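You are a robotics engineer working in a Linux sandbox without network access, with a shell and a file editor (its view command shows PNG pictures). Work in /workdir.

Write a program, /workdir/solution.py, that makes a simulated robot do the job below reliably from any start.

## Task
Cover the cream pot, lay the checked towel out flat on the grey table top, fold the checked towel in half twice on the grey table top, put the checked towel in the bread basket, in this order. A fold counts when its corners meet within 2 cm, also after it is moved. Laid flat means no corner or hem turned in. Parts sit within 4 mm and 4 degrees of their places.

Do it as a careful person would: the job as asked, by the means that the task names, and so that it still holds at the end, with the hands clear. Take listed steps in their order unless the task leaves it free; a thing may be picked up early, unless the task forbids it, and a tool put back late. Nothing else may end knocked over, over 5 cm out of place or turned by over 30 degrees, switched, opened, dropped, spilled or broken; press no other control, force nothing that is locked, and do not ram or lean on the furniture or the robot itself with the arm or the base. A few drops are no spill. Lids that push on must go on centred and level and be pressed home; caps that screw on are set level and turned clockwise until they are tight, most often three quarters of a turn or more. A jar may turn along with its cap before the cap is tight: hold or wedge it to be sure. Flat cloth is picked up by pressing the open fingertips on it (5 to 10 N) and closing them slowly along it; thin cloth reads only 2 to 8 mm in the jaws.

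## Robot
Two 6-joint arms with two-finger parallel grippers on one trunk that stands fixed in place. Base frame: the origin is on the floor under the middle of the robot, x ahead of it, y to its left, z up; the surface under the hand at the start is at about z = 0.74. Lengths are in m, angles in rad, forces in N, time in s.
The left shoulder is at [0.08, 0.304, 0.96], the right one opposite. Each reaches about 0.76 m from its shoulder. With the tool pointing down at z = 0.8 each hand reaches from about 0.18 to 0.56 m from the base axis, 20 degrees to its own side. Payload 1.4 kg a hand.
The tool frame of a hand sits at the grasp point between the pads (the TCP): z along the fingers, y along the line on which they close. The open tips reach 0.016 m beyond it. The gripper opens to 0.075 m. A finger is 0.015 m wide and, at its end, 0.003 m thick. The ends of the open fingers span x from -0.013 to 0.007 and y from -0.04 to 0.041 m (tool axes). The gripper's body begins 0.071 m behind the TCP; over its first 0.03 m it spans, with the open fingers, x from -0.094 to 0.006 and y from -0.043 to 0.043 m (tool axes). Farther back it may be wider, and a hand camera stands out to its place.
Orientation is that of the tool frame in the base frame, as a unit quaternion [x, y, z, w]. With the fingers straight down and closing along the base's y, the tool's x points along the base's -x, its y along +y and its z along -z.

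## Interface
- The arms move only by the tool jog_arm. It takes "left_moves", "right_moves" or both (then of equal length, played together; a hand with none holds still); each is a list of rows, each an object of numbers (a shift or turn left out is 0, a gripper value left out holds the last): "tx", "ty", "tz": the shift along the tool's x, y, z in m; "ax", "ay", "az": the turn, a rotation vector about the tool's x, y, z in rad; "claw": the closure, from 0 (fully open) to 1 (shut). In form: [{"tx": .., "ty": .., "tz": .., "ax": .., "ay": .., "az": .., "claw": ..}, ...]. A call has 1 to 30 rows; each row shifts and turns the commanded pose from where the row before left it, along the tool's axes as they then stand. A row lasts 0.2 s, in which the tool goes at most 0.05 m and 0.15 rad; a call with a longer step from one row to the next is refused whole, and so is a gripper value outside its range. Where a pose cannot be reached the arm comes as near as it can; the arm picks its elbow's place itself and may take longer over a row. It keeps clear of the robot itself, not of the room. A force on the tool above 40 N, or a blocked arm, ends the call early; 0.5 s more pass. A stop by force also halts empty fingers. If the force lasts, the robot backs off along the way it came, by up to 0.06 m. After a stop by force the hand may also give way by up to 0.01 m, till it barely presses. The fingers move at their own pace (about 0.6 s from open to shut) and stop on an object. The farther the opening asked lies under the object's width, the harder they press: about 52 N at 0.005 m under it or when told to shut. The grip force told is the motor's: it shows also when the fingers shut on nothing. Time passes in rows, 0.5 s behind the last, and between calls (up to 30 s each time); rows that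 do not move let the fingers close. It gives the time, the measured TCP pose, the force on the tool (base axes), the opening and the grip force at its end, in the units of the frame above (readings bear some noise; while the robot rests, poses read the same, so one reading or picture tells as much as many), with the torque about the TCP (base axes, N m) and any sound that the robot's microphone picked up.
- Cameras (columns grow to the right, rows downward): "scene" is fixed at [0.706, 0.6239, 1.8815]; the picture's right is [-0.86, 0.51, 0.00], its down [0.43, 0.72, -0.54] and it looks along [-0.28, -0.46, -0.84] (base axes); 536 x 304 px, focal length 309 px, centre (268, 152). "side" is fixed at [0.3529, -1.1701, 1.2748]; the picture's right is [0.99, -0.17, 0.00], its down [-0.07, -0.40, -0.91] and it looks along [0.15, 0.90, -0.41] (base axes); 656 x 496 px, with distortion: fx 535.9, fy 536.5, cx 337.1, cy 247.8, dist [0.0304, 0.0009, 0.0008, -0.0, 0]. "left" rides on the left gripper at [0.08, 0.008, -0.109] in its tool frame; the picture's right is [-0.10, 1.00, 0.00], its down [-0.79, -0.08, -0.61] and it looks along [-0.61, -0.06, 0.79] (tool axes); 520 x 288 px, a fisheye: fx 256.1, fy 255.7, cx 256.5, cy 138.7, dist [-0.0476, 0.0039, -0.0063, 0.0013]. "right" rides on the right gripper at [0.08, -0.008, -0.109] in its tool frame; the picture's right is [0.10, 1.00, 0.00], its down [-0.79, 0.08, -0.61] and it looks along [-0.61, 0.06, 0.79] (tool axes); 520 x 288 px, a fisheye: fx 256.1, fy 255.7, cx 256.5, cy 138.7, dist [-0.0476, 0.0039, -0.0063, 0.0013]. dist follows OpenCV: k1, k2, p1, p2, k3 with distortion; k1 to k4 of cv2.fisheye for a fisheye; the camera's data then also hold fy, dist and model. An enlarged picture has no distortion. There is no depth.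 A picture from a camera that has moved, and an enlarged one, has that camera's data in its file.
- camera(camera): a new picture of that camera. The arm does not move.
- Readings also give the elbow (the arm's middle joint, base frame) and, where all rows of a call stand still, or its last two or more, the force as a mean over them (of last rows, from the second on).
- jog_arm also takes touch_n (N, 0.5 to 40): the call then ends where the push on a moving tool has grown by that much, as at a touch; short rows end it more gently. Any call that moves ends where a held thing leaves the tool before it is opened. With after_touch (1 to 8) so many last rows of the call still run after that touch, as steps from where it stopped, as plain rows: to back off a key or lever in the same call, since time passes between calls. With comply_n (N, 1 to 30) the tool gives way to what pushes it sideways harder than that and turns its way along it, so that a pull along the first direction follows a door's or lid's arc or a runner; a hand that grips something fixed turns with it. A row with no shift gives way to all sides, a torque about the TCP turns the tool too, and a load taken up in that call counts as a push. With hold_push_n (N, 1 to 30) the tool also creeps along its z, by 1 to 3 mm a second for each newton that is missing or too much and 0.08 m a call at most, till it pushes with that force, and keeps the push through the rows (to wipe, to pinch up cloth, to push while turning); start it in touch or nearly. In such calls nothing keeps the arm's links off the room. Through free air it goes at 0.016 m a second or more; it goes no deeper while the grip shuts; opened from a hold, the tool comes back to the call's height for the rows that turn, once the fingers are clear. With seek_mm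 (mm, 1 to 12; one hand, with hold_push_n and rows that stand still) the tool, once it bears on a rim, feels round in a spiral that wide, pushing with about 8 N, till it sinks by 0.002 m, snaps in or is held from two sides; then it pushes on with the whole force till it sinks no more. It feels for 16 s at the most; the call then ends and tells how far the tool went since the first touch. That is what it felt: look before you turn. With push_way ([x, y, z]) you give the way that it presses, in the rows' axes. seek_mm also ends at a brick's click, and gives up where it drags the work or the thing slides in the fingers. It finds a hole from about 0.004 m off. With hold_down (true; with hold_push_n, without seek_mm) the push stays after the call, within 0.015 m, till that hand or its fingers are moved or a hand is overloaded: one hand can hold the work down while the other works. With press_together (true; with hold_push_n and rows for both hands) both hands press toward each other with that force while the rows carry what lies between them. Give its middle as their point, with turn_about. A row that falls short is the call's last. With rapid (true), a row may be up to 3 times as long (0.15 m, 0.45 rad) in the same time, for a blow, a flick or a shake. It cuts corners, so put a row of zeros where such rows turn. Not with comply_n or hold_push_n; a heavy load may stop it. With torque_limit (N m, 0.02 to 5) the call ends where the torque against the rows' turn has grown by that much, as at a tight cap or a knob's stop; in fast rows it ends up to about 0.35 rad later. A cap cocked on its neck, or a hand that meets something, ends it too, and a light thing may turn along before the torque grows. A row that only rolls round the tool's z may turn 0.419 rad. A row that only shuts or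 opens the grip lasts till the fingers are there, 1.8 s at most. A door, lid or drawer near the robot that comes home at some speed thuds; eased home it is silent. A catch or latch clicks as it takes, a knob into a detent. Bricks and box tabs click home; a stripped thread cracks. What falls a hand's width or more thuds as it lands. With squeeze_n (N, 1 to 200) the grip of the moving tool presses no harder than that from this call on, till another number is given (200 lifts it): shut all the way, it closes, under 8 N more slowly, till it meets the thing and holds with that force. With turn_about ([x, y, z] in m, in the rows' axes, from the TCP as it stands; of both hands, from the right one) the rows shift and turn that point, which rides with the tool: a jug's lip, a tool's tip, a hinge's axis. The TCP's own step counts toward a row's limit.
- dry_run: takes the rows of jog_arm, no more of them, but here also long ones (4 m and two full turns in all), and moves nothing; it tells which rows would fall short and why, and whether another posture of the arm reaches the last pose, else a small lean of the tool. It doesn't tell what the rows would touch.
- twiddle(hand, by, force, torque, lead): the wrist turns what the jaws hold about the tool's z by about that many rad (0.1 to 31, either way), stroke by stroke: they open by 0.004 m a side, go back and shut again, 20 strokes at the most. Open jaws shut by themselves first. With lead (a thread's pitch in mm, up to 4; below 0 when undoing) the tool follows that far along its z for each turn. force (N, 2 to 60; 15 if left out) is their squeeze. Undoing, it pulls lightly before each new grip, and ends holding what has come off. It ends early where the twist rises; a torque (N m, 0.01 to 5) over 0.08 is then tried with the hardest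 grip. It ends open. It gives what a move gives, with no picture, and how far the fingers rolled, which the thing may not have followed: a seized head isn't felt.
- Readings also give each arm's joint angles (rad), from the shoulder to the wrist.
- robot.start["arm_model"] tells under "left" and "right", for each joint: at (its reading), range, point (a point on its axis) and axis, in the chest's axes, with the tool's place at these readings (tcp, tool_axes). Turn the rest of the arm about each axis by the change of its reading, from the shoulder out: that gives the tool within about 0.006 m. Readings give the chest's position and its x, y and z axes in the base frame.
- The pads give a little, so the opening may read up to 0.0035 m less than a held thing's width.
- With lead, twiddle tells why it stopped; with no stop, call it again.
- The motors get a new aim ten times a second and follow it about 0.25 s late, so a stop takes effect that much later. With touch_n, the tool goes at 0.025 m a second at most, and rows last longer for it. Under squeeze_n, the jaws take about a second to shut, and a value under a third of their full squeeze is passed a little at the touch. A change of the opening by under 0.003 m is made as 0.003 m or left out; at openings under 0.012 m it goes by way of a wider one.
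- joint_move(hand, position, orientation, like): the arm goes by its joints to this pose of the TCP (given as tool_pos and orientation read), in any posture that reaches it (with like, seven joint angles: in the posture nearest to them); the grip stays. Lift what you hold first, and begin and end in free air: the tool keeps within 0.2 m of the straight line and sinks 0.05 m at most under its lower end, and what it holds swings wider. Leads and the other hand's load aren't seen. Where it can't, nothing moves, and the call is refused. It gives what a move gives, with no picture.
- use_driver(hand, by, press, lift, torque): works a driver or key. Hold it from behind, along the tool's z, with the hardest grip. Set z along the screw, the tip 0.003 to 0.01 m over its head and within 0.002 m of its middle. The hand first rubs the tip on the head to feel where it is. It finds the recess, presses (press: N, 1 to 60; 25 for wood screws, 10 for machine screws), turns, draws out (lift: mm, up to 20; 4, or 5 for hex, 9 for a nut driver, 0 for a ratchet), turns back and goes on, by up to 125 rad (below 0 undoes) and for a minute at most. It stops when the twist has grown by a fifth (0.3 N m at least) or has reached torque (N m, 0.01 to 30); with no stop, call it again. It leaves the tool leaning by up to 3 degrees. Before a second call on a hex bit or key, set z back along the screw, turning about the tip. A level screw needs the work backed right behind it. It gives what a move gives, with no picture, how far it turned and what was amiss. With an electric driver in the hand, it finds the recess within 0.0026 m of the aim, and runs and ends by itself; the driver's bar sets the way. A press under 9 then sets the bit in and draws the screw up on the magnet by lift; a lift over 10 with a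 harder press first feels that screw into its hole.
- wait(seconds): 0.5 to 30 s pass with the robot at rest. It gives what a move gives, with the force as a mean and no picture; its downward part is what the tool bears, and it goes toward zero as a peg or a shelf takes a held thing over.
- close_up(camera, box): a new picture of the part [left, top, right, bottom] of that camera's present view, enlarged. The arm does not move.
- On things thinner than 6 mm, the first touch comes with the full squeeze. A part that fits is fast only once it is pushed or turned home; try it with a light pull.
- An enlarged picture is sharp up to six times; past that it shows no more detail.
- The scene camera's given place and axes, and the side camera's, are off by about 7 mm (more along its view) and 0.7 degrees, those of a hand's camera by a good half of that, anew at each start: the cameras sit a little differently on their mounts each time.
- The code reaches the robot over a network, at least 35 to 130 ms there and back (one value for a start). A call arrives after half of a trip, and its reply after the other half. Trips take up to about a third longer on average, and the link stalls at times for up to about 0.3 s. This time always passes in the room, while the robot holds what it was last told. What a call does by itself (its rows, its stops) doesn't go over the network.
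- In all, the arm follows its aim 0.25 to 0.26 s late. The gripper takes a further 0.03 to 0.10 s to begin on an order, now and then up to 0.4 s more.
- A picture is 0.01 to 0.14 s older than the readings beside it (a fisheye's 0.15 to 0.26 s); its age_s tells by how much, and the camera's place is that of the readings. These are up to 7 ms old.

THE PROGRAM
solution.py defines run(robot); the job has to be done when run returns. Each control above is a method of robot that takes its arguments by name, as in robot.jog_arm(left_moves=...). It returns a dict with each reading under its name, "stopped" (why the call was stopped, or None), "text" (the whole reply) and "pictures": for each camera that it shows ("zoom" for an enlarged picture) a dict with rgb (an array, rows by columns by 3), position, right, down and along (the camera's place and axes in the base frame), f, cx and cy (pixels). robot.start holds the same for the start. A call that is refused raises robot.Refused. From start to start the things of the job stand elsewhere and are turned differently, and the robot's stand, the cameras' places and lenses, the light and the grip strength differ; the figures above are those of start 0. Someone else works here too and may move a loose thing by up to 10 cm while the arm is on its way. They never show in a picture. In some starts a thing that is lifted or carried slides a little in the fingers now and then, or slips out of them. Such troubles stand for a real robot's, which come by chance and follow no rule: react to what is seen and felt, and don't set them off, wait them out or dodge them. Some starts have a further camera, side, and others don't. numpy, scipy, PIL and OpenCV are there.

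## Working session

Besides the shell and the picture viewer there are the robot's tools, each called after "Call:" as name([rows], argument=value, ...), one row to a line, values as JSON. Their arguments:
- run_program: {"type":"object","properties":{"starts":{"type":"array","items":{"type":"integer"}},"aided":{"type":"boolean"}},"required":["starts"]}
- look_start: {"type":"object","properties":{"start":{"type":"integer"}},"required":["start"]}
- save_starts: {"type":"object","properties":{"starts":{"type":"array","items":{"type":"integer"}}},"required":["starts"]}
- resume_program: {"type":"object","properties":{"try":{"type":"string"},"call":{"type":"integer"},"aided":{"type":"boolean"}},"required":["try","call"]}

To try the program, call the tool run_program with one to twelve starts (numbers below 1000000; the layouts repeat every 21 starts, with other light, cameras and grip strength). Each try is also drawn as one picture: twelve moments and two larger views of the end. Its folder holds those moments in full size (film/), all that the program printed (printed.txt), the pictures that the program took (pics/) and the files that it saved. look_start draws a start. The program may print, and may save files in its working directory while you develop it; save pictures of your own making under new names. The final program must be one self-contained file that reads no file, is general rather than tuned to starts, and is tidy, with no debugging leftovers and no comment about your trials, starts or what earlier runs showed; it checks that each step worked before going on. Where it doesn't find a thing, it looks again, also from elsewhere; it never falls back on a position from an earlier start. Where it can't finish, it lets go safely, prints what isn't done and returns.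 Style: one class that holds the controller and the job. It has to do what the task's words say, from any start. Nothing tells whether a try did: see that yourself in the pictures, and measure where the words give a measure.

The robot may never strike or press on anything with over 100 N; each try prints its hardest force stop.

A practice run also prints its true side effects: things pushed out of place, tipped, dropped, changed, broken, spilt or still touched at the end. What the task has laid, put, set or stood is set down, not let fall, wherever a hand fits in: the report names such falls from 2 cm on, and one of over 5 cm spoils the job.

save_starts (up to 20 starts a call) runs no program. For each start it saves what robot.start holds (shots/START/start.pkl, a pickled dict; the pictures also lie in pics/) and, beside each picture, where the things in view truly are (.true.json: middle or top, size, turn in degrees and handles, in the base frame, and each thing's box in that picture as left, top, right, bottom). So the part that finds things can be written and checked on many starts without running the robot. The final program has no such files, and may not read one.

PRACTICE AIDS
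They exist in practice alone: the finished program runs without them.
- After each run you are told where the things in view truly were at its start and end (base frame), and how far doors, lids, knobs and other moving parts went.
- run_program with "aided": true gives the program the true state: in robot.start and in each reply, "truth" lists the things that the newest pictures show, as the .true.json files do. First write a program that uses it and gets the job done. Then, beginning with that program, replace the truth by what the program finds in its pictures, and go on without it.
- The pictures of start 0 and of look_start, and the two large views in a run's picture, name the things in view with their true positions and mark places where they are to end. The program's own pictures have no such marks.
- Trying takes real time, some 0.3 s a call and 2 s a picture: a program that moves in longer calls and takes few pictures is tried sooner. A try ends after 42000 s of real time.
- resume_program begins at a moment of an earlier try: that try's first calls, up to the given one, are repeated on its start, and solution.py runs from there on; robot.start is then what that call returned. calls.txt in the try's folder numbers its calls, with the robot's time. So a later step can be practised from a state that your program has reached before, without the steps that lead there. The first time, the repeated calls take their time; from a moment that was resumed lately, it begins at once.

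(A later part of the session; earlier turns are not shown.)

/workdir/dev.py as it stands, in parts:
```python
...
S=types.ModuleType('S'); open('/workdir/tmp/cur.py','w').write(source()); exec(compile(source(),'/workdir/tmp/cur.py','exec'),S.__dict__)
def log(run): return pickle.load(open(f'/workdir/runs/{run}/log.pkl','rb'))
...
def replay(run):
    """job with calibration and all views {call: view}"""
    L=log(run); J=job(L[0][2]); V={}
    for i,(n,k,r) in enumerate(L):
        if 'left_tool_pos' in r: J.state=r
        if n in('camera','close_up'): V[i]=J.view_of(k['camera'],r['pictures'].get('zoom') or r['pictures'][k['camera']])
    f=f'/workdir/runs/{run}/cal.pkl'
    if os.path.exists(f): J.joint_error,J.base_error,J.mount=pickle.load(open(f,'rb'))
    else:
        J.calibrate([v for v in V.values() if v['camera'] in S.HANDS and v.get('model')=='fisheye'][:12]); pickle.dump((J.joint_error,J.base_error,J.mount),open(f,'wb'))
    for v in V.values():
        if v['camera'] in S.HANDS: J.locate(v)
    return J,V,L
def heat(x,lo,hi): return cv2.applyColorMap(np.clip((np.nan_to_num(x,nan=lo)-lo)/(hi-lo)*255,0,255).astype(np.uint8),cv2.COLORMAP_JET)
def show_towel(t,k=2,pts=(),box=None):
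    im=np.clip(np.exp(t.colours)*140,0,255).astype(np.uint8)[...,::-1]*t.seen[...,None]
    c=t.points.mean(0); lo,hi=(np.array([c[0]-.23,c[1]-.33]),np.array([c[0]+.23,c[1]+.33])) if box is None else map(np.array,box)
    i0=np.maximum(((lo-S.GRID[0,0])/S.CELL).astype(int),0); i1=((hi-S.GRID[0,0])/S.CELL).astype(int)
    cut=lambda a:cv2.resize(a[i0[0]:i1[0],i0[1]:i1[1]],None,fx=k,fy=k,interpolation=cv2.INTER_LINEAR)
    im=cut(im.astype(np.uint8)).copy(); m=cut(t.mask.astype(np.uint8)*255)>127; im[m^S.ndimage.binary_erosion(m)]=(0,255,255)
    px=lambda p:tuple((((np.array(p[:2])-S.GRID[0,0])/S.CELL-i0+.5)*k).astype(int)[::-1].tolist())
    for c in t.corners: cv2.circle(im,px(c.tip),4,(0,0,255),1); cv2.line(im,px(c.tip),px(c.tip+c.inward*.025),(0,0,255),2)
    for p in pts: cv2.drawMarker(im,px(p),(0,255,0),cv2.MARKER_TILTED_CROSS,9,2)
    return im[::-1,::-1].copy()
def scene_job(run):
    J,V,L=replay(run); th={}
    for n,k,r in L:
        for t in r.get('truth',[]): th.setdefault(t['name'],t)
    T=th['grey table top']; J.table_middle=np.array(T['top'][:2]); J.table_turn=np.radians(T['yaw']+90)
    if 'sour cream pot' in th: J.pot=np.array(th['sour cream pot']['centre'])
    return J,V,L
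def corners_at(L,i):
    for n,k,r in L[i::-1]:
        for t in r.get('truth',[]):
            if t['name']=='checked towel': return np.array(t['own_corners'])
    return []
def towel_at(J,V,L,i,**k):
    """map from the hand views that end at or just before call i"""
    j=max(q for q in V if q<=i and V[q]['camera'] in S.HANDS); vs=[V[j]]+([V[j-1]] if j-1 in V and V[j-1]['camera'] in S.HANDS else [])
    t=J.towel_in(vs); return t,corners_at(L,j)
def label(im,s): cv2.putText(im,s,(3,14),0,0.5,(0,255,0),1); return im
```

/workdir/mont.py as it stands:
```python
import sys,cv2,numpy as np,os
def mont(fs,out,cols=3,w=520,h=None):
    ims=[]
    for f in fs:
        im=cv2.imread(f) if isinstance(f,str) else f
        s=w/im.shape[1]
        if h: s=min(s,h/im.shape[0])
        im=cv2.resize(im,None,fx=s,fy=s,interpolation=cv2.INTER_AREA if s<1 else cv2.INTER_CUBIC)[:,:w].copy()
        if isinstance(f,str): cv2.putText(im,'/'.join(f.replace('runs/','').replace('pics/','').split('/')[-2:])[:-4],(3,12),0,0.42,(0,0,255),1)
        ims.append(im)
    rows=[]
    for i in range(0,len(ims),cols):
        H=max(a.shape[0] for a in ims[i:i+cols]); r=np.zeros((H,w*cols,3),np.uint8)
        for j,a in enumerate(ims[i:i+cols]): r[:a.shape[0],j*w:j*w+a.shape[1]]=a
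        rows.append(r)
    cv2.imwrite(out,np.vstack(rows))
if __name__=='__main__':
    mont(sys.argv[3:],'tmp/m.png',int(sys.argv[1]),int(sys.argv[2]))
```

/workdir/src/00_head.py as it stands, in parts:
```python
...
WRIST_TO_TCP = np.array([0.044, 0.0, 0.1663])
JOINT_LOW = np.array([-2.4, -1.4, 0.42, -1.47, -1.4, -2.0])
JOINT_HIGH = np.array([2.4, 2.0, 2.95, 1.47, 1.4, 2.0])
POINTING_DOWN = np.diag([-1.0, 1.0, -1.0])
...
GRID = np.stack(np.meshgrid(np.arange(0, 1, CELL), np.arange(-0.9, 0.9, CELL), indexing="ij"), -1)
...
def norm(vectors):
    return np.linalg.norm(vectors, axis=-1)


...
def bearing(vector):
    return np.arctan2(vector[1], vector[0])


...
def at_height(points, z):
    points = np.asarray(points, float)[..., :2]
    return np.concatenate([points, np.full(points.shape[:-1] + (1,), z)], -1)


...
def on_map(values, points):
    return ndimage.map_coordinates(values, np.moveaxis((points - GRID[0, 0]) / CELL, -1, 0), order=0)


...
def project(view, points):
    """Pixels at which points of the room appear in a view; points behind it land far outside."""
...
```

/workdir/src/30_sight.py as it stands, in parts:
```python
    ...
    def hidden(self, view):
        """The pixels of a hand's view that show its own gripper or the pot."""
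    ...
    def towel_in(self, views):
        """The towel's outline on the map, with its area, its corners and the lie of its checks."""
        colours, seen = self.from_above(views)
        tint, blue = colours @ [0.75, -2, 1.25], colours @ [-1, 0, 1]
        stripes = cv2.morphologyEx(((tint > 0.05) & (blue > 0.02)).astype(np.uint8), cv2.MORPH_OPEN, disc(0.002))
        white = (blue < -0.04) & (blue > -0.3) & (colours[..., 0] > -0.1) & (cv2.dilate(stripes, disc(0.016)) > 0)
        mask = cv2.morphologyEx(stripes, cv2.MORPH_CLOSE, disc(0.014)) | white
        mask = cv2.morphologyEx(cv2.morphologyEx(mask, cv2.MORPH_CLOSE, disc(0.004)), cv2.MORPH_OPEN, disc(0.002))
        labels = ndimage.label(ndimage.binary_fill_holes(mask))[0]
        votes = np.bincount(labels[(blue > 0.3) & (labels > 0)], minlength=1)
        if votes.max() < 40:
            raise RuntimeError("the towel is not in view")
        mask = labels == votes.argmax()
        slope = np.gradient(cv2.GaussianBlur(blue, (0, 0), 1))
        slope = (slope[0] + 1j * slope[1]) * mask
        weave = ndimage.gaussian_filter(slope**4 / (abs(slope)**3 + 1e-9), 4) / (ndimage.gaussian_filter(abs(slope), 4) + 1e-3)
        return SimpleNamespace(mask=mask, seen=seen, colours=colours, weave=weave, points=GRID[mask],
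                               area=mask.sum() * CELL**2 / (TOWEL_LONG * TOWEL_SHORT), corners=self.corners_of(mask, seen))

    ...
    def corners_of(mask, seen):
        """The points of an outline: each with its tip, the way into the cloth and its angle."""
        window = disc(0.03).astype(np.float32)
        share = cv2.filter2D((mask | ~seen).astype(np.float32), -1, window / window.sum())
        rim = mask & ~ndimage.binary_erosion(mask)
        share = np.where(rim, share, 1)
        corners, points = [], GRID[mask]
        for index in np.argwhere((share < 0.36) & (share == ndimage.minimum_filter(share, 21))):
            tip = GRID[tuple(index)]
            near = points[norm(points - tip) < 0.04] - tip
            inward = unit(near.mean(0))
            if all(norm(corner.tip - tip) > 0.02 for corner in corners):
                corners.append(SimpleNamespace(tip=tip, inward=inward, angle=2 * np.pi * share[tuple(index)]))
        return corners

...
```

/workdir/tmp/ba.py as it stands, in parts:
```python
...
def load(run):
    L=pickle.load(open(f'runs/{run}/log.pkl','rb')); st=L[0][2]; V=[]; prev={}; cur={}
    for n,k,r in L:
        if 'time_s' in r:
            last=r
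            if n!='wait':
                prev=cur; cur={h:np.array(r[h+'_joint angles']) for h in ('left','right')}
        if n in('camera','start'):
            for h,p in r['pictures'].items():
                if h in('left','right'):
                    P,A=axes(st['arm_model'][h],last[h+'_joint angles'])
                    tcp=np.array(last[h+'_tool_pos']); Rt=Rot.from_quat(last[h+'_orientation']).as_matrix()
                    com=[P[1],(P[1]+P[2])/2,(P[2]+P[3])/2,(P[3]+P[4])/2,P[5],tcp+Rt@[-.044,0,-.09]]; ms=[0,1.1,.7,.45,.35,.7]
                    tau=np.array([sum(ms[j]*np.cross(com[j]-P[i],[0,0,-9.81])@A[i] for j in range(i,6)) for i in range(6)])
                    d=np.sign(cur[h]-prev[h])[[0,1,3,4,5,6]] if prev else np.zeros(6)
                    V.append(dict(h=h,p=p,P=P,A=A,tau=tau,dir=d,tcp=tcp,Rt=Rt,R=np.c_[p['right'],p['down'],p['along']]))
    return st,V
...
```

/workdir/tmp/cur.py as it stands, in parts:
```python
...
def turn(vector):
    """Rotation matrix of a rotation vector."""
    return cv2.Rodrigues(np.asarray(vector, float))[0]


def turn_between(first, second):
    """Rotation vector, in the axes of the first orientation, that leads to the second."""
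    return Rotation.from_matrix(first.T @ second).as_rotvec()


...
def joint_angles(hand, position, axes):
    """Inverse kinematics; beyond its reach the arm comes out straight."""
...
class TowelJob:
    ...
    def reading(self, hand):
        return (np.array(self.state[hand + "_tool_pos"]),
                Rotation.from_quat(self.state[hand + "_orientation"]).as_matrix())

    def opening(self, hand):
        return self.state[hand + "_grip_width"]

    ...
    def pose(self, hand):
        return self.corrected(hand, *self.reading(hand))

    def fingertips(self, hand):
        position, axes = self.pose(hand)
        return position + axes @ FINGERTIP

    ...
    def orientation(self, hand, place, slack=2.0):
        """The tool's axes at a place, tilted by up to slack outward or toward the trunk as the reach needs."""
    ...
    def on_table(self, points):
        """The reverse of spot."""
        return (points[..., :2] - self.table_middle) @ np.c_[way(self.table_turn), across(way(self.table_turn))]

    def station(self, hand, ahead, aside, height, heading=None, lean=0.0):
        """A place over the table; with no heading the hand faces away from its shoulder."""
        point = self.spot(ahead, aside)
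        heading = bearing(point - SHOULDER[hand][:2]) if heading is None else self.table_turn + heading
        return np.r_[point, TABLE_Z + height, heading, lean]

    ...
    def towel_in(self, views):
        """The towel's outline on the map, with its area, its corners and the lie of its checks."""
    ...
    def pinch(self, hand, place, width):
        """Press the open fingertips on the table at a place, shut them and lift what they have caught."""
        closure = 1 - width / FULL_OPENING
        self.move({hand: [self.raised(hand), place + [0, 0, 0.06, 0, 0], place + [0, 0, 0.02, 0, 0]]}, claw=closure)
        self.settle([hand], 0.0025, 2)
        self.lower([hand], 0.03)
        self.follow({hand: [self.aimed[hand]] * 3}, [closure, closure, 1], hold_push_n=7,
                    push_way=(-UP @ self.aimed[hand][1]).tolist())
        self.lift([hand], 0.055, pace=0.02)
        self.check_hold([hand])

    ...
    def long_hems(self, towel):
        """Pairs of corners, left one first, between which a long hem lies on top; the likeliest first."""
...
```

View /workdir/tmp/m.png

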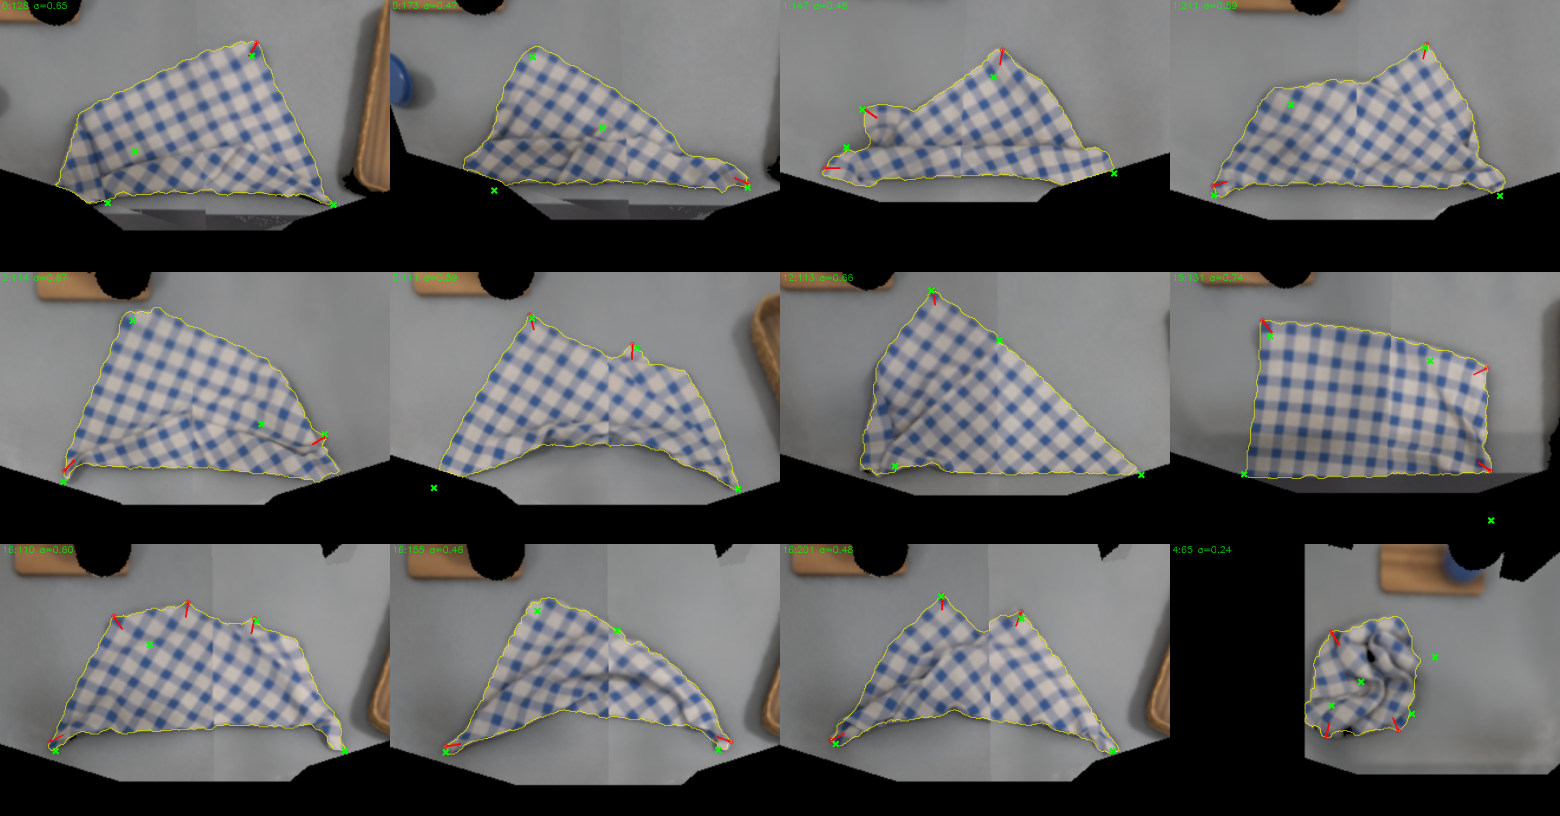

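```bash
cd /workdir; cat > tmp/q1.py <<'E'
import sys; sys.path.insert(0,'.')
from dev import *
np.set_printoptions(precision=3)
for s,i,h in ((0,74,'left'),(1,90,'right'),(1,155,'left'),(15,75,'left'),(15,156,'right'),(12,169,'right'),(6,143,'left'),(12,136,'right')):
    J,V,L=replay(f'009_start{s}'); r=L[i][2]
    key=[k for k in r if 'joint' in k and h in k][0]
    q=np.array(r[key]); P=np.array(r[h+'_tool_pos']); A=S.Rotation.from_quat(r[h+'_orientation']).as_matrix()
    print(s,i,h,'read',q,'ik',S.joint_angles(h,P,A),'err',J.joint_error[h],'pos',P,'w',r[h+'_grip_width'],len(L[i][1][h+'_moves']))
print([(j['range']) for j in L[0][2]['arm_model']['left']['joints']] if 'joints' in L[0][2]['arm_model']['left'] else L[0][2]['arm_model']['left'])
for s in (0,1,2,6,12,15,16):
    L=log(f'009_start{s}'); o=[]
    for i,(n,k,r) in enumerate(L):
        if 'hold_push_n' in k:
            h='left' if 'left_moves' in k else 'right'; t0=[x[2]['time_s'] for x in L[:i] if 'time_s' in x[2]][-1]
            o.append('%d%s %.1fs w%.1f/%.1f z%.3f'%(i,h[0],r['time_s']-t0,r[h+'_grip_width']*1e3,L[i+1][2].get(h+'_grip_width',0)*1e3,r[h+'_tool_pos'][2]))
    print(s,' | '.join(o))
E
OMP_NUM_THREADS=1 python3 tmp/q1.py
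```

```text
0 74 left read [-0.403  1.045  0.     0.513  1.536  1.642  0.157] ik [ 0.404  1.051  0.503  1.542  0.071 -0.156] err [ 0.008  0.008  0.01  -0.101 -0.034 -0.017] pos [0.481 0.485 0.913] w 0.0206 27
1 90 right read [ 0.857  0.981  0.     0.3    1.468  1.52  -0.061] ik [ 0.857  0.978  0.309  1.465  0.051 -0.061] err [-0.004  0.006 -0.001 -0.046 -0.03   0.03 ] pos [0.388 0.088 0.995] w 0.0039 18
1 155 left read [ 0.866  0.604  0.     0.265  1.288  1.655 -0.059] ik [-0.866  0.616  0.24   1.301  0.085  0.059] err [ 0.005  0.004  0.005  0.067 -0.043 -0.099] pos [ 0.392 -0.065  1.213] w 0.0018 18
15 75 left read [0.979 0.44  0.    0.34  1.489 1.569 0.11 ] ik [-0.979  0.442  0.338  1.49  -0.003 -0.111] err [0.003 0.013 0.01  0.054 0.015 0.061] pos [ 0.289 -0.05   1.227] w 0.003 23
15 156 right read [ 1.025  0.742  0.     0.283  1.438  1.581 -0.051] ik [ 1.025  0.743  0.282  1.439 -0.009 -0.049] err [-0.003  0.002 -0.004  0.028  0.004  0.058] pos [0.319 0.119 1.118] w 0.0042 22
12 169 right read [ 0.929  0.635  0.     0.084  1.463  1.621 -0.007] ik [ 0.928  0.484  0.392  1.305 -0.051 -0.007] err [-0.011  0.012 -0.002 -0.001  0.043  0.012] pos [0.345 0.066 1.223] w 0.0022 18
6 143 left read [ 0.656  1.244  0.     0.658  1.215  1.517 -1.155] ik [-0.656  1.247  0.653  1.218 -0.053  1.155] err [ 0.004  0.    -0.02   0.028  0.064 -0.03 ] pos [0.483 0.014 0.779] w 0.0004 3
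12 136 right read [ 0.977  0.895  0.     1.321  0.946  1.623 -0.34 ] ik [ 0.977  0.895  1.321  0.946 -0.052 -0.341] err [-0.011  0.012 -0.002 -0.001  0.043  0.012] pos [0.309 0.028 0.787] w 0.0 3
{'at': [0.01065, -0.10053, 0.0, 1.77133, 1.47044, 1.56382, 0.00873], 'range': [[-2.58309, 3.01942], [-1.53589, 2.05949], [0.0, 0.0], [0.03491, 3.05433], [-1.53589, 1.53589], [0.03491, 3.10669], [-2.05949, 2.05949]], 'point': [[0.06, 0.3, -0.0409], [0.08, 0.2998, 0.0], [0.08, 0.2998, 0.0], [0.0535, 0.3, 0.2627], [0.3032, 0.2974, 0.2979], [0.3428, 0.297, 0.2239], [0.3033, 0.2971, 0.1886]], 'axis': [[0.0, 0.0, -1.0], [0.0107, 0.9999, 0.0], [0.0, 0.0, 0.0], [0.0107, 0.9999, 0.0], [0.0107, 0.9999, 0.0], [0.9999, -0.0107, 0.0003], [-0.0003, 0.007, 1.0]], 'slides': [False, False, False, False, False, False, False], 'tcp': [0.2593, 0.2963, 0.0576], 'tool_axes': [[-1.0, 0.002, -0.0003], [0.002, 1.0, -0.007], [0.0003, -0.007, -1.0]]}
0 72l 3.6s w20.6/20.6 z0.766 | 87l 2.3s w3.8/3.5 z0.759 | 104l 5.9s w2.4/2.4 z0.757 | 116r 2.4s w2.4/2.4 z0.758 | 133l 6.0s w2.1/2.1 z0.763 | 150r 2.3s w3.2/3.2 z0.758 | 161l 6.0s w4.9/2.4 z0.762 | 179l 6.0s w2.4/2.1 z0.762
1 71l 6.0s w2.8/2.5 z0.761 | 88r 2.2s w7.4/3.9 z0.761 | 106l 2.4s w4.4/4.4 z0.759 | 123r 3.0s w2.5/2.5 z0.758 | 135l 2.8s w5.1/5.1 z0.765 | 153l 1.6s w1.8/1.8 z0.763 | 171l 2.4s w3.9/3.9 z0.766 | 188r 2.4s w2.3/2.3 z0.759 | 199l 2.1s w6.7/3.2 z0.761
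2 73l 6.0s w3.0/2.7 z0.758 | 90r 2.4s w3.2/3.2 z0.761 | 102l 2.0s w2.7/2.7 z0.762 | 120l 6.0s w0.0/0.0 z0.766 | 132l 1.6s w1.9/1.9 z0.766 | 155l 1.4s w0.0/0.0 z0.776
6 71l 1.3s w3.9/3.9 z0.757 | 88r 6.0s w3.1/2.7 z0.771 | 99l 6.0s w3.1/2.7 z0.756 | 116l 5.9s w2.7/2.3 z0.763 | 132r 2.3s w2.3/2.3 z0.771 | 142l 5.9s w1.2/0.4 z0.757
12 72l 1.4s w2.9/2.9 z0.757 | 89r 6.0s w3.1/3.1 z0.763 | 101l 2.4s w3.1/2.9 z0.758 | 118l 6.0s w2.0/2.0 z0.762 | 135r 5.9s w2.0/0.0 z0.763 | 149l 6.0s w2.3/2.3 z0.759 | 166r 2.4s w2.2/2.2 z0.763
15 73l 6.0s w4.0/3.2 z0.759 | 90r 2.4s w4.2/3.8 z0.761 | 107r 2.0s w2.9/2.9 z0.758 | 119l 5.9s w2.9/2.9 z0.759 | 137l 6.0s w2.4/2.4 z0.763 | 154r 5.9s w4.5/4.3 z0.760 | 172l 6.0s w3.8/3.7 z0.762 | 189r 3.0s w0.0/0.0 z0.759
16 70l 1.5s w3.0/2.6 z0.757 | 87r 1.7s w2.3/2.3 z0.762 | 98l 2.4s w3.0/3.0 z0.756 | 116l 5.9s w2.3/2.0 z0.759 | 132r 2.4s w3.0/3.0 z0.762 | 143l 6.0s w3.6/3.6 z0.755 | 161l 5.9s w2.6/2.0 z0.759 | 177r 1.8s w3.0/3.0 z0.762 | 189l 2.2s w3.0/3.0 z0.756 | 206l 6.0s w2.3/2.0 z0.760 | 222r 3.0s w2.3/2.3 z0.763 | 233l 1.6s w0.0/0.0 z0.758
```

```bash
cd /workdir; cat > tmp/q2.py <<'E'
import sys; sys.path.insert(0,'.')
from dev import *
np.set_printoptions(precision=1)
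def go(run,h,a,b):
    L=log(run); rd=lambda r:(np.array(r[h+'_tool_pos']),S.Rotation.from_quat(r[h+'_orientation']).as_matrix())
    P,A=rd([r for n,k,r in L[:a] if 'time_s' in r and h+'_tool_pos' in r][-1])
    for i in range(a,b):
        n,k,r=L[i]
        if h+'_moves' not in k: continue
        for w in k[h+'_moves']:
            P=P+A@[w['tx'],w['ty'],w['tz']]; A=A@S.turn([w['ax'],w['ay'],w['az']])
        p,a_=rd(r); print(i,len(k[h+'_moves']),'P' if 'hold_push_n' in k else ' ',np.round(p,3).tolist(),'d',(p-P)*1e3,'deg',np.degrees(A@S.turn_between(A,a_)),'F',np.array(r[h+'_force']),r[h+'_grip_width'])
go('009_start1','right',80,91); print(); go('009_start1','left',146,156); print(); go('009_start16','right',80,104)
E
OMP_NUM_THREADS=1 python3 tmp/q2.py
```

```text
82 10   [0.377, 0.078, 0.89] d [-1.7 -3.4  2.8] deg [-0.9 -0.1 -1. ] F [-2.3 -4.4 -0.3] 0.075
84 4   [0.383, 0.094, 0.787] d [4.6 1.  9.5] deg [ 0.5 -1.1 -0.9] F [1.9 1.5 1. ] 0.052
85 2   [0.376, 0.09, 0.771] d [ 3.8 -1.1  3.3] deg [-0.2 -0.8 -1. ] F [-0.7 -2.2 -0.3] 0.052
86 2   [0.377, 0.091, 0.774] d [ 3.5 -1.9  0.4] deg [-0.7 -0.3 -0.8] F [-2.7 -4.4  0.3] 0.052
87 3   [0.379, 0.096, 0.761] d [ 6.1  2.1 17.9] deg [ 0.3 -1.  -0.6] F [2.3 2.5 4.7] 0.052
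88 3 P [0.381, 0.098, 0.761] d [ 7.6  4.2 17.1] deg [ 0.9 -1.5 -0.4] F [1.8 2.  8.3] 0.0074
89 3   [0.375, 0.089, 0.775] d [ -1.2  -3.9 -23.5] deg [-1.4  0.7  0.1] F [-1.  -1.1 -1.7] 0.0039
90 18   [0.388, 0.088, 0.995] d [  -7.9   43.3 -291.6] deg [-34.7  29.9   4.3] F [-2.  -1.  -0.6] 0.0039

149 10   [0.366, -0.123, 0.79] d [ 5.4 -4.  11.4] deg [-0.8 -1.2 -0.2] F [-0.6  0.1  0.5] 0.0398
150 2   [0.36, -0.121, 0.772] d [ 5.1 -1.7  6.3] deg [-0.2 -0.6 -0.1] F [-1.5  4.7  0.6] 0.0398
151 2   [0.359, -0.123, 0.773] d [ 3.7 -1.6  2.7] deg [ 0.3 -0.  -0.1] F [-2.5  4.2 -0.3] 0.0398
152 3   [0.361, -0.127, 0.764] d [ 5.6 -5.3 23.3] deg [-0.8 -0.8 -0. ] F [ 2.2 -1.9  7.4] 0.0398
153 3 P [0.361, -0.127, 0.763] d [ 5.4 -5.5 23. ] deg [-1.  -0.8 -0. ] F [1.5 0.4 8.3] 0.0018
154 3   [0.356, -0.118, 0.778] d [ -2.4   2.1 -18.1] deg [1.3 1.  0.2] F [-1.6  1.5 -1.6] 0.0018
155 18   [0.392, -0.065, 1.213] d [  3.1  -8.6 -27. ] deg [2.7 2.7 0.2] F [ 0.5 -0.6 -0.7] 0.0018

81 10   [0.351, 0.131, 0.887] d [ 5.1 -3.2 -3.8] deg [-0.8 -0.3 -1. ] F [ 1.   0.7 -0.1] 0.0749
83 4   [0.354, 0.147, 0.79] d [ 9.2 -1.5  9.3] deg [ 0.3 -1.  -0.2] F [-1.1 -2.3  1.4] 0.0521
84 2   [0.347, 0.145, 0.775] d [ 9.6 -1.9  6.6] deg [ 0.  -1.  -0.4] F [ 0.2 -0.6  0.5] 0.0521
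85 2   [0.345, 0.144, 0.773] d [ 8.2 -3.8  1.8] deg [-0.5 -0.7 -0.5] F [-2.  -2.6 -0.5] 0.0521
86 3   [0.346, 0.147, 0.762] d [ 9.9 -0.5 21.5] deg [ 0.1 -1.1 -0.5] F [3.3 1.5 8.7] 0.0518
87 3 P [0.345, 0.151, 0.762] d [ 8.3  2.8 21.1] deg [ 1.2 -0.7 -0.5] F [-0.3 -0.7  7.5] 0.0023
88 3   [0.341, 0.141, 0.78] d [  0.2  -7.2 -18.7] deg [-1.6  1.1 -0.6] F [-2.8 -4.5 -0.8] 0.0023
89 19   [0.388, 0.155, 1.273] d [  3.7   4.3 -19.9] deg [-2.   1.3 -0.1] F [1.6 1.  0.9] 0.0023
90 18   [0.409, -0.281, 0.918] d [ 2.  -1.9 -3.3] deg [-0.6  0.3 -0.4] F [2.5 1.  0.2] 0.0023
101 15   [0.526, -0.102, 1.043] d [  1.4  -4.5 -13.4] deg [-0.6  1.7 -1.2] F [3.7 1.2 1.2] 0.0023
103 16   [0.301, -0.095, 0.777] d [ 4.1 -3.6 -6. ] deg [-0.7  0.6 -0.6] F [ 1.3  1.6 -0.4] 0.0023
```

```bash
cd /workdir; cat > tmp/p5.py <<'E'
import sys; sys.path.insert(0,'.')
from dev import *
ims=[]; cols=int(sys.argv[2])
for a in sys.argv[3:]:
    s,ii=a.split(':'); J,V,L=scene_job(f'{sys.argv[1]}_start{s}')
    for i in map(int,ii.split(',')):
        n,k,r=L[i]; h='left' if 'left_moves' in k else 'right'
        j=max(q for q in V if q<i and V[q]['camera']==h); t=J.towel_in([V[j]]); C=corners_at(L,j)
        J.state=L[i-1][2]; F=J.fingertips(h); y=J.pose(h)[1][:,1]*J.opening(h)/2; lean=np.arccos(-J.pose(h)[1][2,2]); dz=y[2]*2
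        J.state=r; F2=J.fingertips(h)
        im=show_towel(t,k=4,pts=C,box=(F[:2]-.08,F[:2]+.08),dots=[F+y,F-y,F2])
        ims.append(label(im,f'{s}:{i} w{J.opening(h)*1e3:.1f} l{lean:.2f} z{(F[2]-.74)*1e3:.0f} dz{dz*1e3:.0f}'))
mont(ims,'tmp/m.png',cols,1560//cols)
E
python3 - <<'E'
s=open('/workdir/dev.py').read()
s=s.replace("def show_towel(t,k=2,pts=(),box=None):","def show_towel(t,k=2,pts=(),box=None,dots=()):").replace("    return im[::-1,::-1].copy()","    for p in dots: cv2.circle(im,px(p),4,(255,0,255),-1)\n    return im[::-1,::-1].copy()")
open('/workdir/dev.py','w').write(s)
E
rm -f tmp/m.png; OMP_NUM_THREADS=1 python3 tmp/p5.py 009 6 6:142,88,99,132 12:135,89,101,166 15:189,90,107,119 16:233,87,98,132,143,177,189,222 1:88,123,135,199
```

```text
(no output)
```

View /workdir/tmp/m.png

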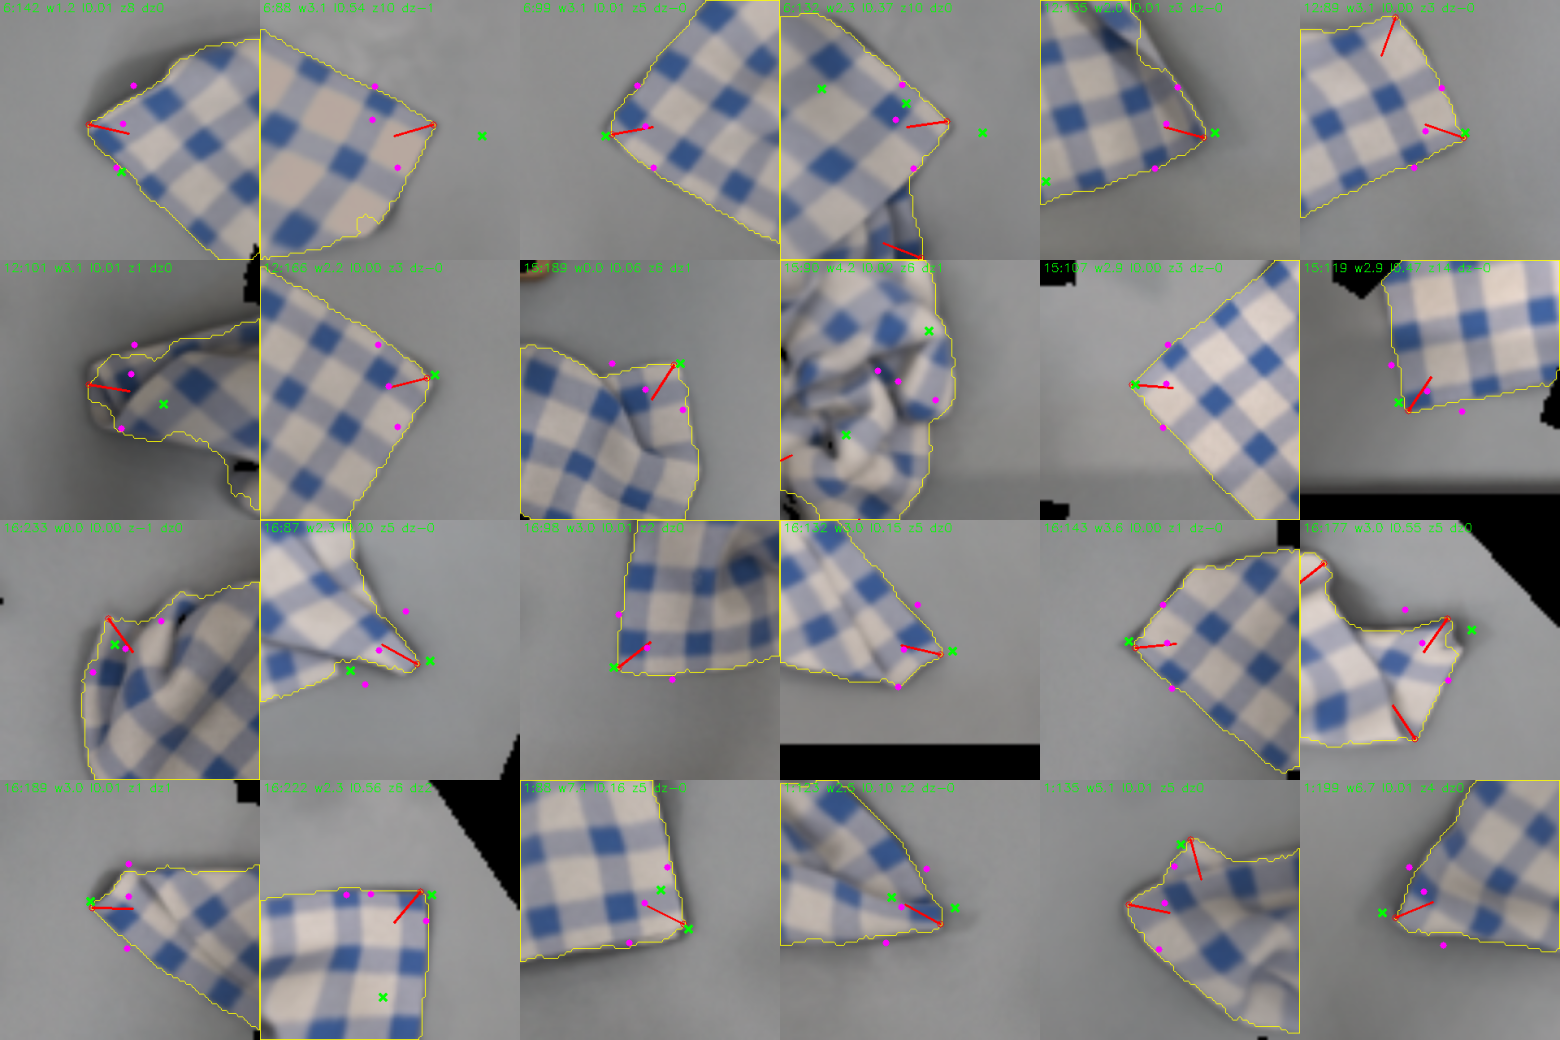

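```bash
cd /workdir; cat > tmp/sub.py <<'E'
def sub(f,a,b):
    f='/workdir/src/'+f; s=open(f).read(); assert s.count(a)==1,(f,s.count(a),a); open(f,'w').write(s.replace(a,b))
def method(f,name,new):
    """replace a method (with decorators) by new text"""
    import re
    f='/workdir/src/'+f; s=open(f).read()
    m=re.search(r'(    @staticmethod\n)?    def '+name+r'\(.*?\n(?=    def |    @|    # ---|\Z)',s,re.S); assert m,name
    open(f,'w').write(s[:m.start()]+(new.strip('\n')+'\n\n' if new.strip() else '')+s[m.end():])
E
python3 - <<'E'
import sys; sys.path.insert(0,'tmp')
from sub import *
sub('00_head.py','[-2.4, -1.4, 0.42, -1.47, -1.4, -2.0]','[-2.4, -1.4, 0.78, -1.42, -1.4, -1.95]')
sub('00_head.py','[2.4, 2.0, 2.95, 1.47, 1.4, 2.0]','[2.4, 1.95, 2.95, 1.42, 1.4, 1.95]')
sub('30_sight.py','''        slope = np.gradient(cv2.GaussianBlur(blue, (0, 0), 1))
        slope = (slope[0] + 1j * slope[1]) * mask
        weave = ndimage.gaussian_filter(slope**4 / (abs(slope)**3 + 1e-9), 4) / (ndimage.gaussian_filter(abs(slope), 4) + 1e-3)
''','''        along, both, aside = (ndimage.gaussian_filter(np.clip(tint, -0.1, 0.3), 2.5, order) for order in ((2, 0), (1, 1), (0, 2)))
        bend = (along - aside + 2j * both) * mask
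        weave = ndimage.gaussian_filter(bend**2, 6) / (ndimage.gaussian_filter(abs(bend)**2, 6) + 1e-7)
''')
sub('30_sight.py','(share < 0.36)','(share < 0.39)')
E
cat > tmp/p6.py <<'E'
import sys; sys.path.insert(0,'.')
from dev import *
J,V,L=scene_job('009_start6'); v=dict(V[110]); J.pot=None
for tx in (0.485,0.585):
  J.table_middle=np.array([tx,-0.2]); G=S.GRID[::4,::4]; T=J.on_table(G); want=(T[...,0]>-.35)&(T[...,0]<0.01)&(abs(T[...,1]-0.2)<.31); P=S.at_height(G[want],.74); res=[]
  hid=1-J.hidden(V[110])
  for ahead in (-.24,-.2,-.16):
   for aside in (.15,.2,.25):
    for hgt in (.28,.32,.36):
     for hd in (0.2,-.3,-.8,-1.2,-1.5):
      for lean in (0,.15):
        seen=np.zeros(len(P),bool); ok=True
        for h,sg in (('left',1),('right',-1)):
            pl=J.station(h,ahead,.2+aside*sg,hgt,hd*sg,lean); a=J.orientation(h,pl)
            if a is None: ok=False; break
            p0,a0=V[110]['tool']; w=dict(V[110]); pos=pl[:3]-a@S.FINGERTIP
            w['position']=pos+a@((w['position']-p0)@a0); w['axes']=a@a0.T@w['axes']; u=S.project(w,P).round().astype(int)
            i=((u>=0)&(u<520)).all(1); seen[i]|=hid[u[i,1],u[i,0]]>0
        if ok: res.append((round(seen.mean(),3),ahead,aside,hgt,hd,lean))
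  print(sorted(res)[::-1][:12])
E
OMP_NUM_THREADS=1 python3 tmp/p6.py | sed 's/np.float64//g'
cat > tmp/p7.py <<'E'
import sys; sys.path.insert(0,'.')
from dev import *
for a in sys.argv[2:]:
    s,ii=a.split(':'); J,V,L=scene_job(f'{sys.argv[1]}_start{s}')
    for i in ii.split(','):
        t,C=towel_at(J,V,L,int(i)); t.corners=J.corners_of(t.mask,t.seen|True)
        d=lambda p:'%d@%.0f'%(S.norm(C[:,:2]-p).argmin(),S.norm(C[:,:2]-p).min()*1e3)
        print(s,i,[(round(h.score,2),round(h.length,2),d(h.corners['left'].tip),d(h.corners['right'].tip)) for h in J.long_hems(t)])
        print('    ',[(d(c.tip),round(np.degrees(c.angle)),round(-(S.on_map(t.weave,(c.tip+.035*c.inward)[None])[0]*np.exp(-4j*S.bearing(c.inward))).real,2)) for c in t.corners])
E
OMP_NUM_THREADS=1 python3 tmp/p7.py 009 0:128,173 1:147,211 2:114 6:111 12:113 15:131 16:110,155,201 | sed -E "s/np.float[0-9]*\(([-0-9.]*)\)/\1/g; s/'//g"
```

```text
[((1.0), -0.24, 0.15, 0.36, -0.8, 0.15), ((1.0), -0.24, 0.15, 0.36, -1.2, 0.15), ((1.0), -0.24, 0.15, 0.32, -0.8, 0.15), ((1.0), -0.24, 0.15, 0.32, -0.8, 0), ((1.0), -0.24, 0.15, 0.28, -0.8, 0.15), ((1.0), -0.24, 0.15, 0.28, -0.8, 0), ((0.999), -0.16, 0.25, 0.32, -1.2, 0), ((0.999), -0.16, 0.25, 0.28, -1.5, 0.15), ((0.999), -0.2, 0.25, 0.32, -1.2, 0), ((0.999), -0.24, 0.25, 0.28, -1.5, 0.15), ((0.999), -0.24, 0.2, 0.28, -0.8, 0.15), ((0.999), -0.24, 0.15, 0.36, -0.8, 0)]
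[((1.0), -0.2, 0.25, 0.32, -1.5, 0.15), ((1.0), -0.24, 0.25, 0.32, -1.2, 0), ((1.0), -0.24, 0.25, 0.32, -1.5, 0.15), ((1.0), -0.24, 0.15, 0.32, -0.8, 0.15), ((1.0), -0.24, 0.15, 0.28, -0.8, 0.15), ((0.999), -0.16, 0.25, 0.32, -1.2, 0), ((0.999), -0.2, 0.25, 0.36, -1.2, 0), ((0.999), -0.2, 0.25, 0.32, -1.2, 0), ((0.999), -0.24, 0.25, 0.36, -1.2, 0), ((0.999), -0.24, 0.25, 0.36, -1.5, 0), ((0.999), -0.24, 0.25, 0.32, -0.8, 0), ((0.999), -0.24, 0.2, 0.28, -0.8, 0.15)]
0 128 [(0.57, 0.42, 2@93, 3@23)]
     [(0@6, 55, -0.4), (2@93, 96, -0.64), (3@23, 126, 0.21)]
0 173 [(0.46, 0.43, 3@18, 2@3), (0.46, 0.4, 3@18, 2@44), (-0.37, 0.44, 0@64, 2@44)]
     [(2@44, 128, 0.47), (2@3, 73, 0.07), (0@64, 95, 0.3), (3@18, 133, 0.76)]
1 147 [(0.44, 0.37, 1@60, 0@48), (-0.47, 0.43, 2@3, 3@9)]
     [(1@60, 91, 0.68), (3@9, 98, 0.68), (2@3, 115, 0.67), (0@48, 123, 0.65)]
1 211 [(0.37, 0.42, 0@40, 1@14), (0.23, 0.44, 3@4, 2@7)]
     [(3@4, 94, 0.22), (1@14, 113, 0.19), (0@40, 135, 0.77), (2@7, 96, 0.81)]
2 114 [(0.63, 0.4, 3@17, 2@5), (0.3, 0.33, 0@10, 3@51), (0.25, 0.43, 3@17, 2@81), (0.24, 0.35, 3@51, 2@5), (0.21, 0.41, 3@51, 2@67), (0.01, 0.4, 3@51, 2@81), (-0.2, 0.43, 0@10, 2@81)]
     [(2@81, 134, -0.13), (0@10, 53, 0.01), (2@67, 87, 0.59), (2@5, 124, 0.13), (3@17, 131, 0.53), (3@51, 130, -0.42)]
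6 111 [(-0.28, 0.39, 0@34, 1@10)]
     [(2@3, 68, 0.12), (0@34, 97, 0.8), (1@10, 97, 0.43), (3@7, 96, 0.84)]
12 113 []
     [(2@16, 80, 0.61), (0@58, 121, -0.09), (3@2, 93, 0.79)]
15 131 [(0.71, 0.42, 3@1, 2@84), (0.7, 0.39, 0@29, 1@97)]
     [(3@1, 100, 0.88), (2@84, 100, 0.07), (1@97, 118, 0.84), (0@29, 104, 0.77)]
16 110 [(0.29, 0.36, 3@96, 2@1), (0.23, 0.34, 0@8, 3@96), (-0.22, 0.41, 0@8, 1@6)]
     [(2@1, 58, 0.26), (0@8, 64, -0.08), (1@6, 118, 0.05), (3@77, 126, 0.16), (3@96, 124, -0.09)]
16 155 [(0.37, 0.39, 1@31, 0@13), (-0.53, 0.38, 2@0, 3@42)]
     [(2@0, 65, 0.27), (0@13, 76, 0.21), (3@42, 137, -0.39), (1@31, 138, 0.05)]
16 201 [(0.3, 0.4, 3@3, 2@9), (0.22, 0.39, 0@2, 1@12)]
     [(2@9, 78, -0.14), (0@2, 88, -0.22), (1@12, 113, 0.47), (3@3, 95, 0.79)]
```

```bash
cd /workdir; cat > tmp/q3.py <<'E'
import sys; sys.path.insert(0,'.')
from dev import *
np.set_printoptions(precision=3)
for s in (0,1,2,6,12,15,16):
    L=log(f'009_start{s}'); D=[]
    for n,k,r in L:
        for t in r.get('truth',[]):
            if t['name']=='checked towel':
                C=np.array(t['own_corners']); D.append([S.norm(C[a]-C[b]) for a,b in ((0,1),(2,3),(1,2),(3,0),(0,2),(1,3))])
    print(s,np.max(D,0))
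J,V,L=scene_job('009_start15'); t,C=towel_at(J,V,L,131); ims=[show_towel(t,k=3,pts=C)]
J,V,L=scene_job('009_start12'); t,C=towel_at(J,V,L,113); ims+=[show_towel(t,k=3,pts=C)]
for t in (t,):
    x=(t.colours@[.75,-2,1.25]); x=(x-x[t.mask].mean())*t.mask; F=abs(np.fft.fft2(x,(2048,2048))); f=np.fft.fftfreq(2048,0.002); R=np.hypot(*np.meshgrid(f,f,indexing='ij')); F[R<15]=0
    i=np.unravel_index(F.argmax(),F.shape); print('period',1/R[i])
mont(ims,'tmp/m.png',2,780)
E
rm -f tmp/m.png; OMP_NUM_THREADS=1 python3 tmp/q3.py
```

```text
0 [0.415 0.426 0.266 0.312 0.435 0.424]
1 [0.425 0.439 0.283 0.284 0.335 0.519]
2 [0.352 0.397 0.121 0.304 0.453 0.295]
6 [0.439 0.454 0.307 0.334 0.525 0.506]
12 [0.396 0.473 0.332 0.318 0.426 0.473]
15 [0.389 0.459 0.318 0.294 0.543 0.485]
16 [0.431 0.43  0.309 0.326 0.506 0.52 ]
period 0.03756375684655689
```

```bash
cd /workdir; cat > tmp/q4.py <<'E'
import sys; sys.path.insert(0,'.')
from dev import *
for s,i in ((0,128),(1,211),(2,114),(6,111),(12,113),(16,110),(16,201)):
    J,V,L=scene_job(f'009_start{s}'); t,C=towel_at(J,V,L,i)
    o=[x for x in L[i][2]['truth'] if x['name']=='checked towel'][0]
    x=(t.colours@[.75,-2,1.25]); x=(x-x[t.mask].mean())*t.mask; F=abs(np.fft.fft2(x,(2048,2048))); f=np.fft.fftfreq(2048,0.002); R=np.hypot(*np.meshgrid(f,f,indexing='ij')); F[R<15]=0
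    print(s,round(t.area*.126,4),o['lies_open'],round(t.area*.126/o['lies_open'],4),'period %.4f'%(1/R.flat[F.argmax()]))
E
OMP_NUM_THREADS=1 python3 tmp/q4.py
```

```text
0 0.0818 0.52 0.1573 period 0.0395
1 0.0745 0.46 0.1619 period 0.0359
2 0.0849 0.54 0.1572 period 0.0380
6 0.0744 0.47 0.1583 period 0.0388
12 0.0829 0.53 0.1563 period 0.0376
16 0.0751 0.48 0.1564 period 0.0383
16 0.0608 0.39 0.1559 period 0.0364
```

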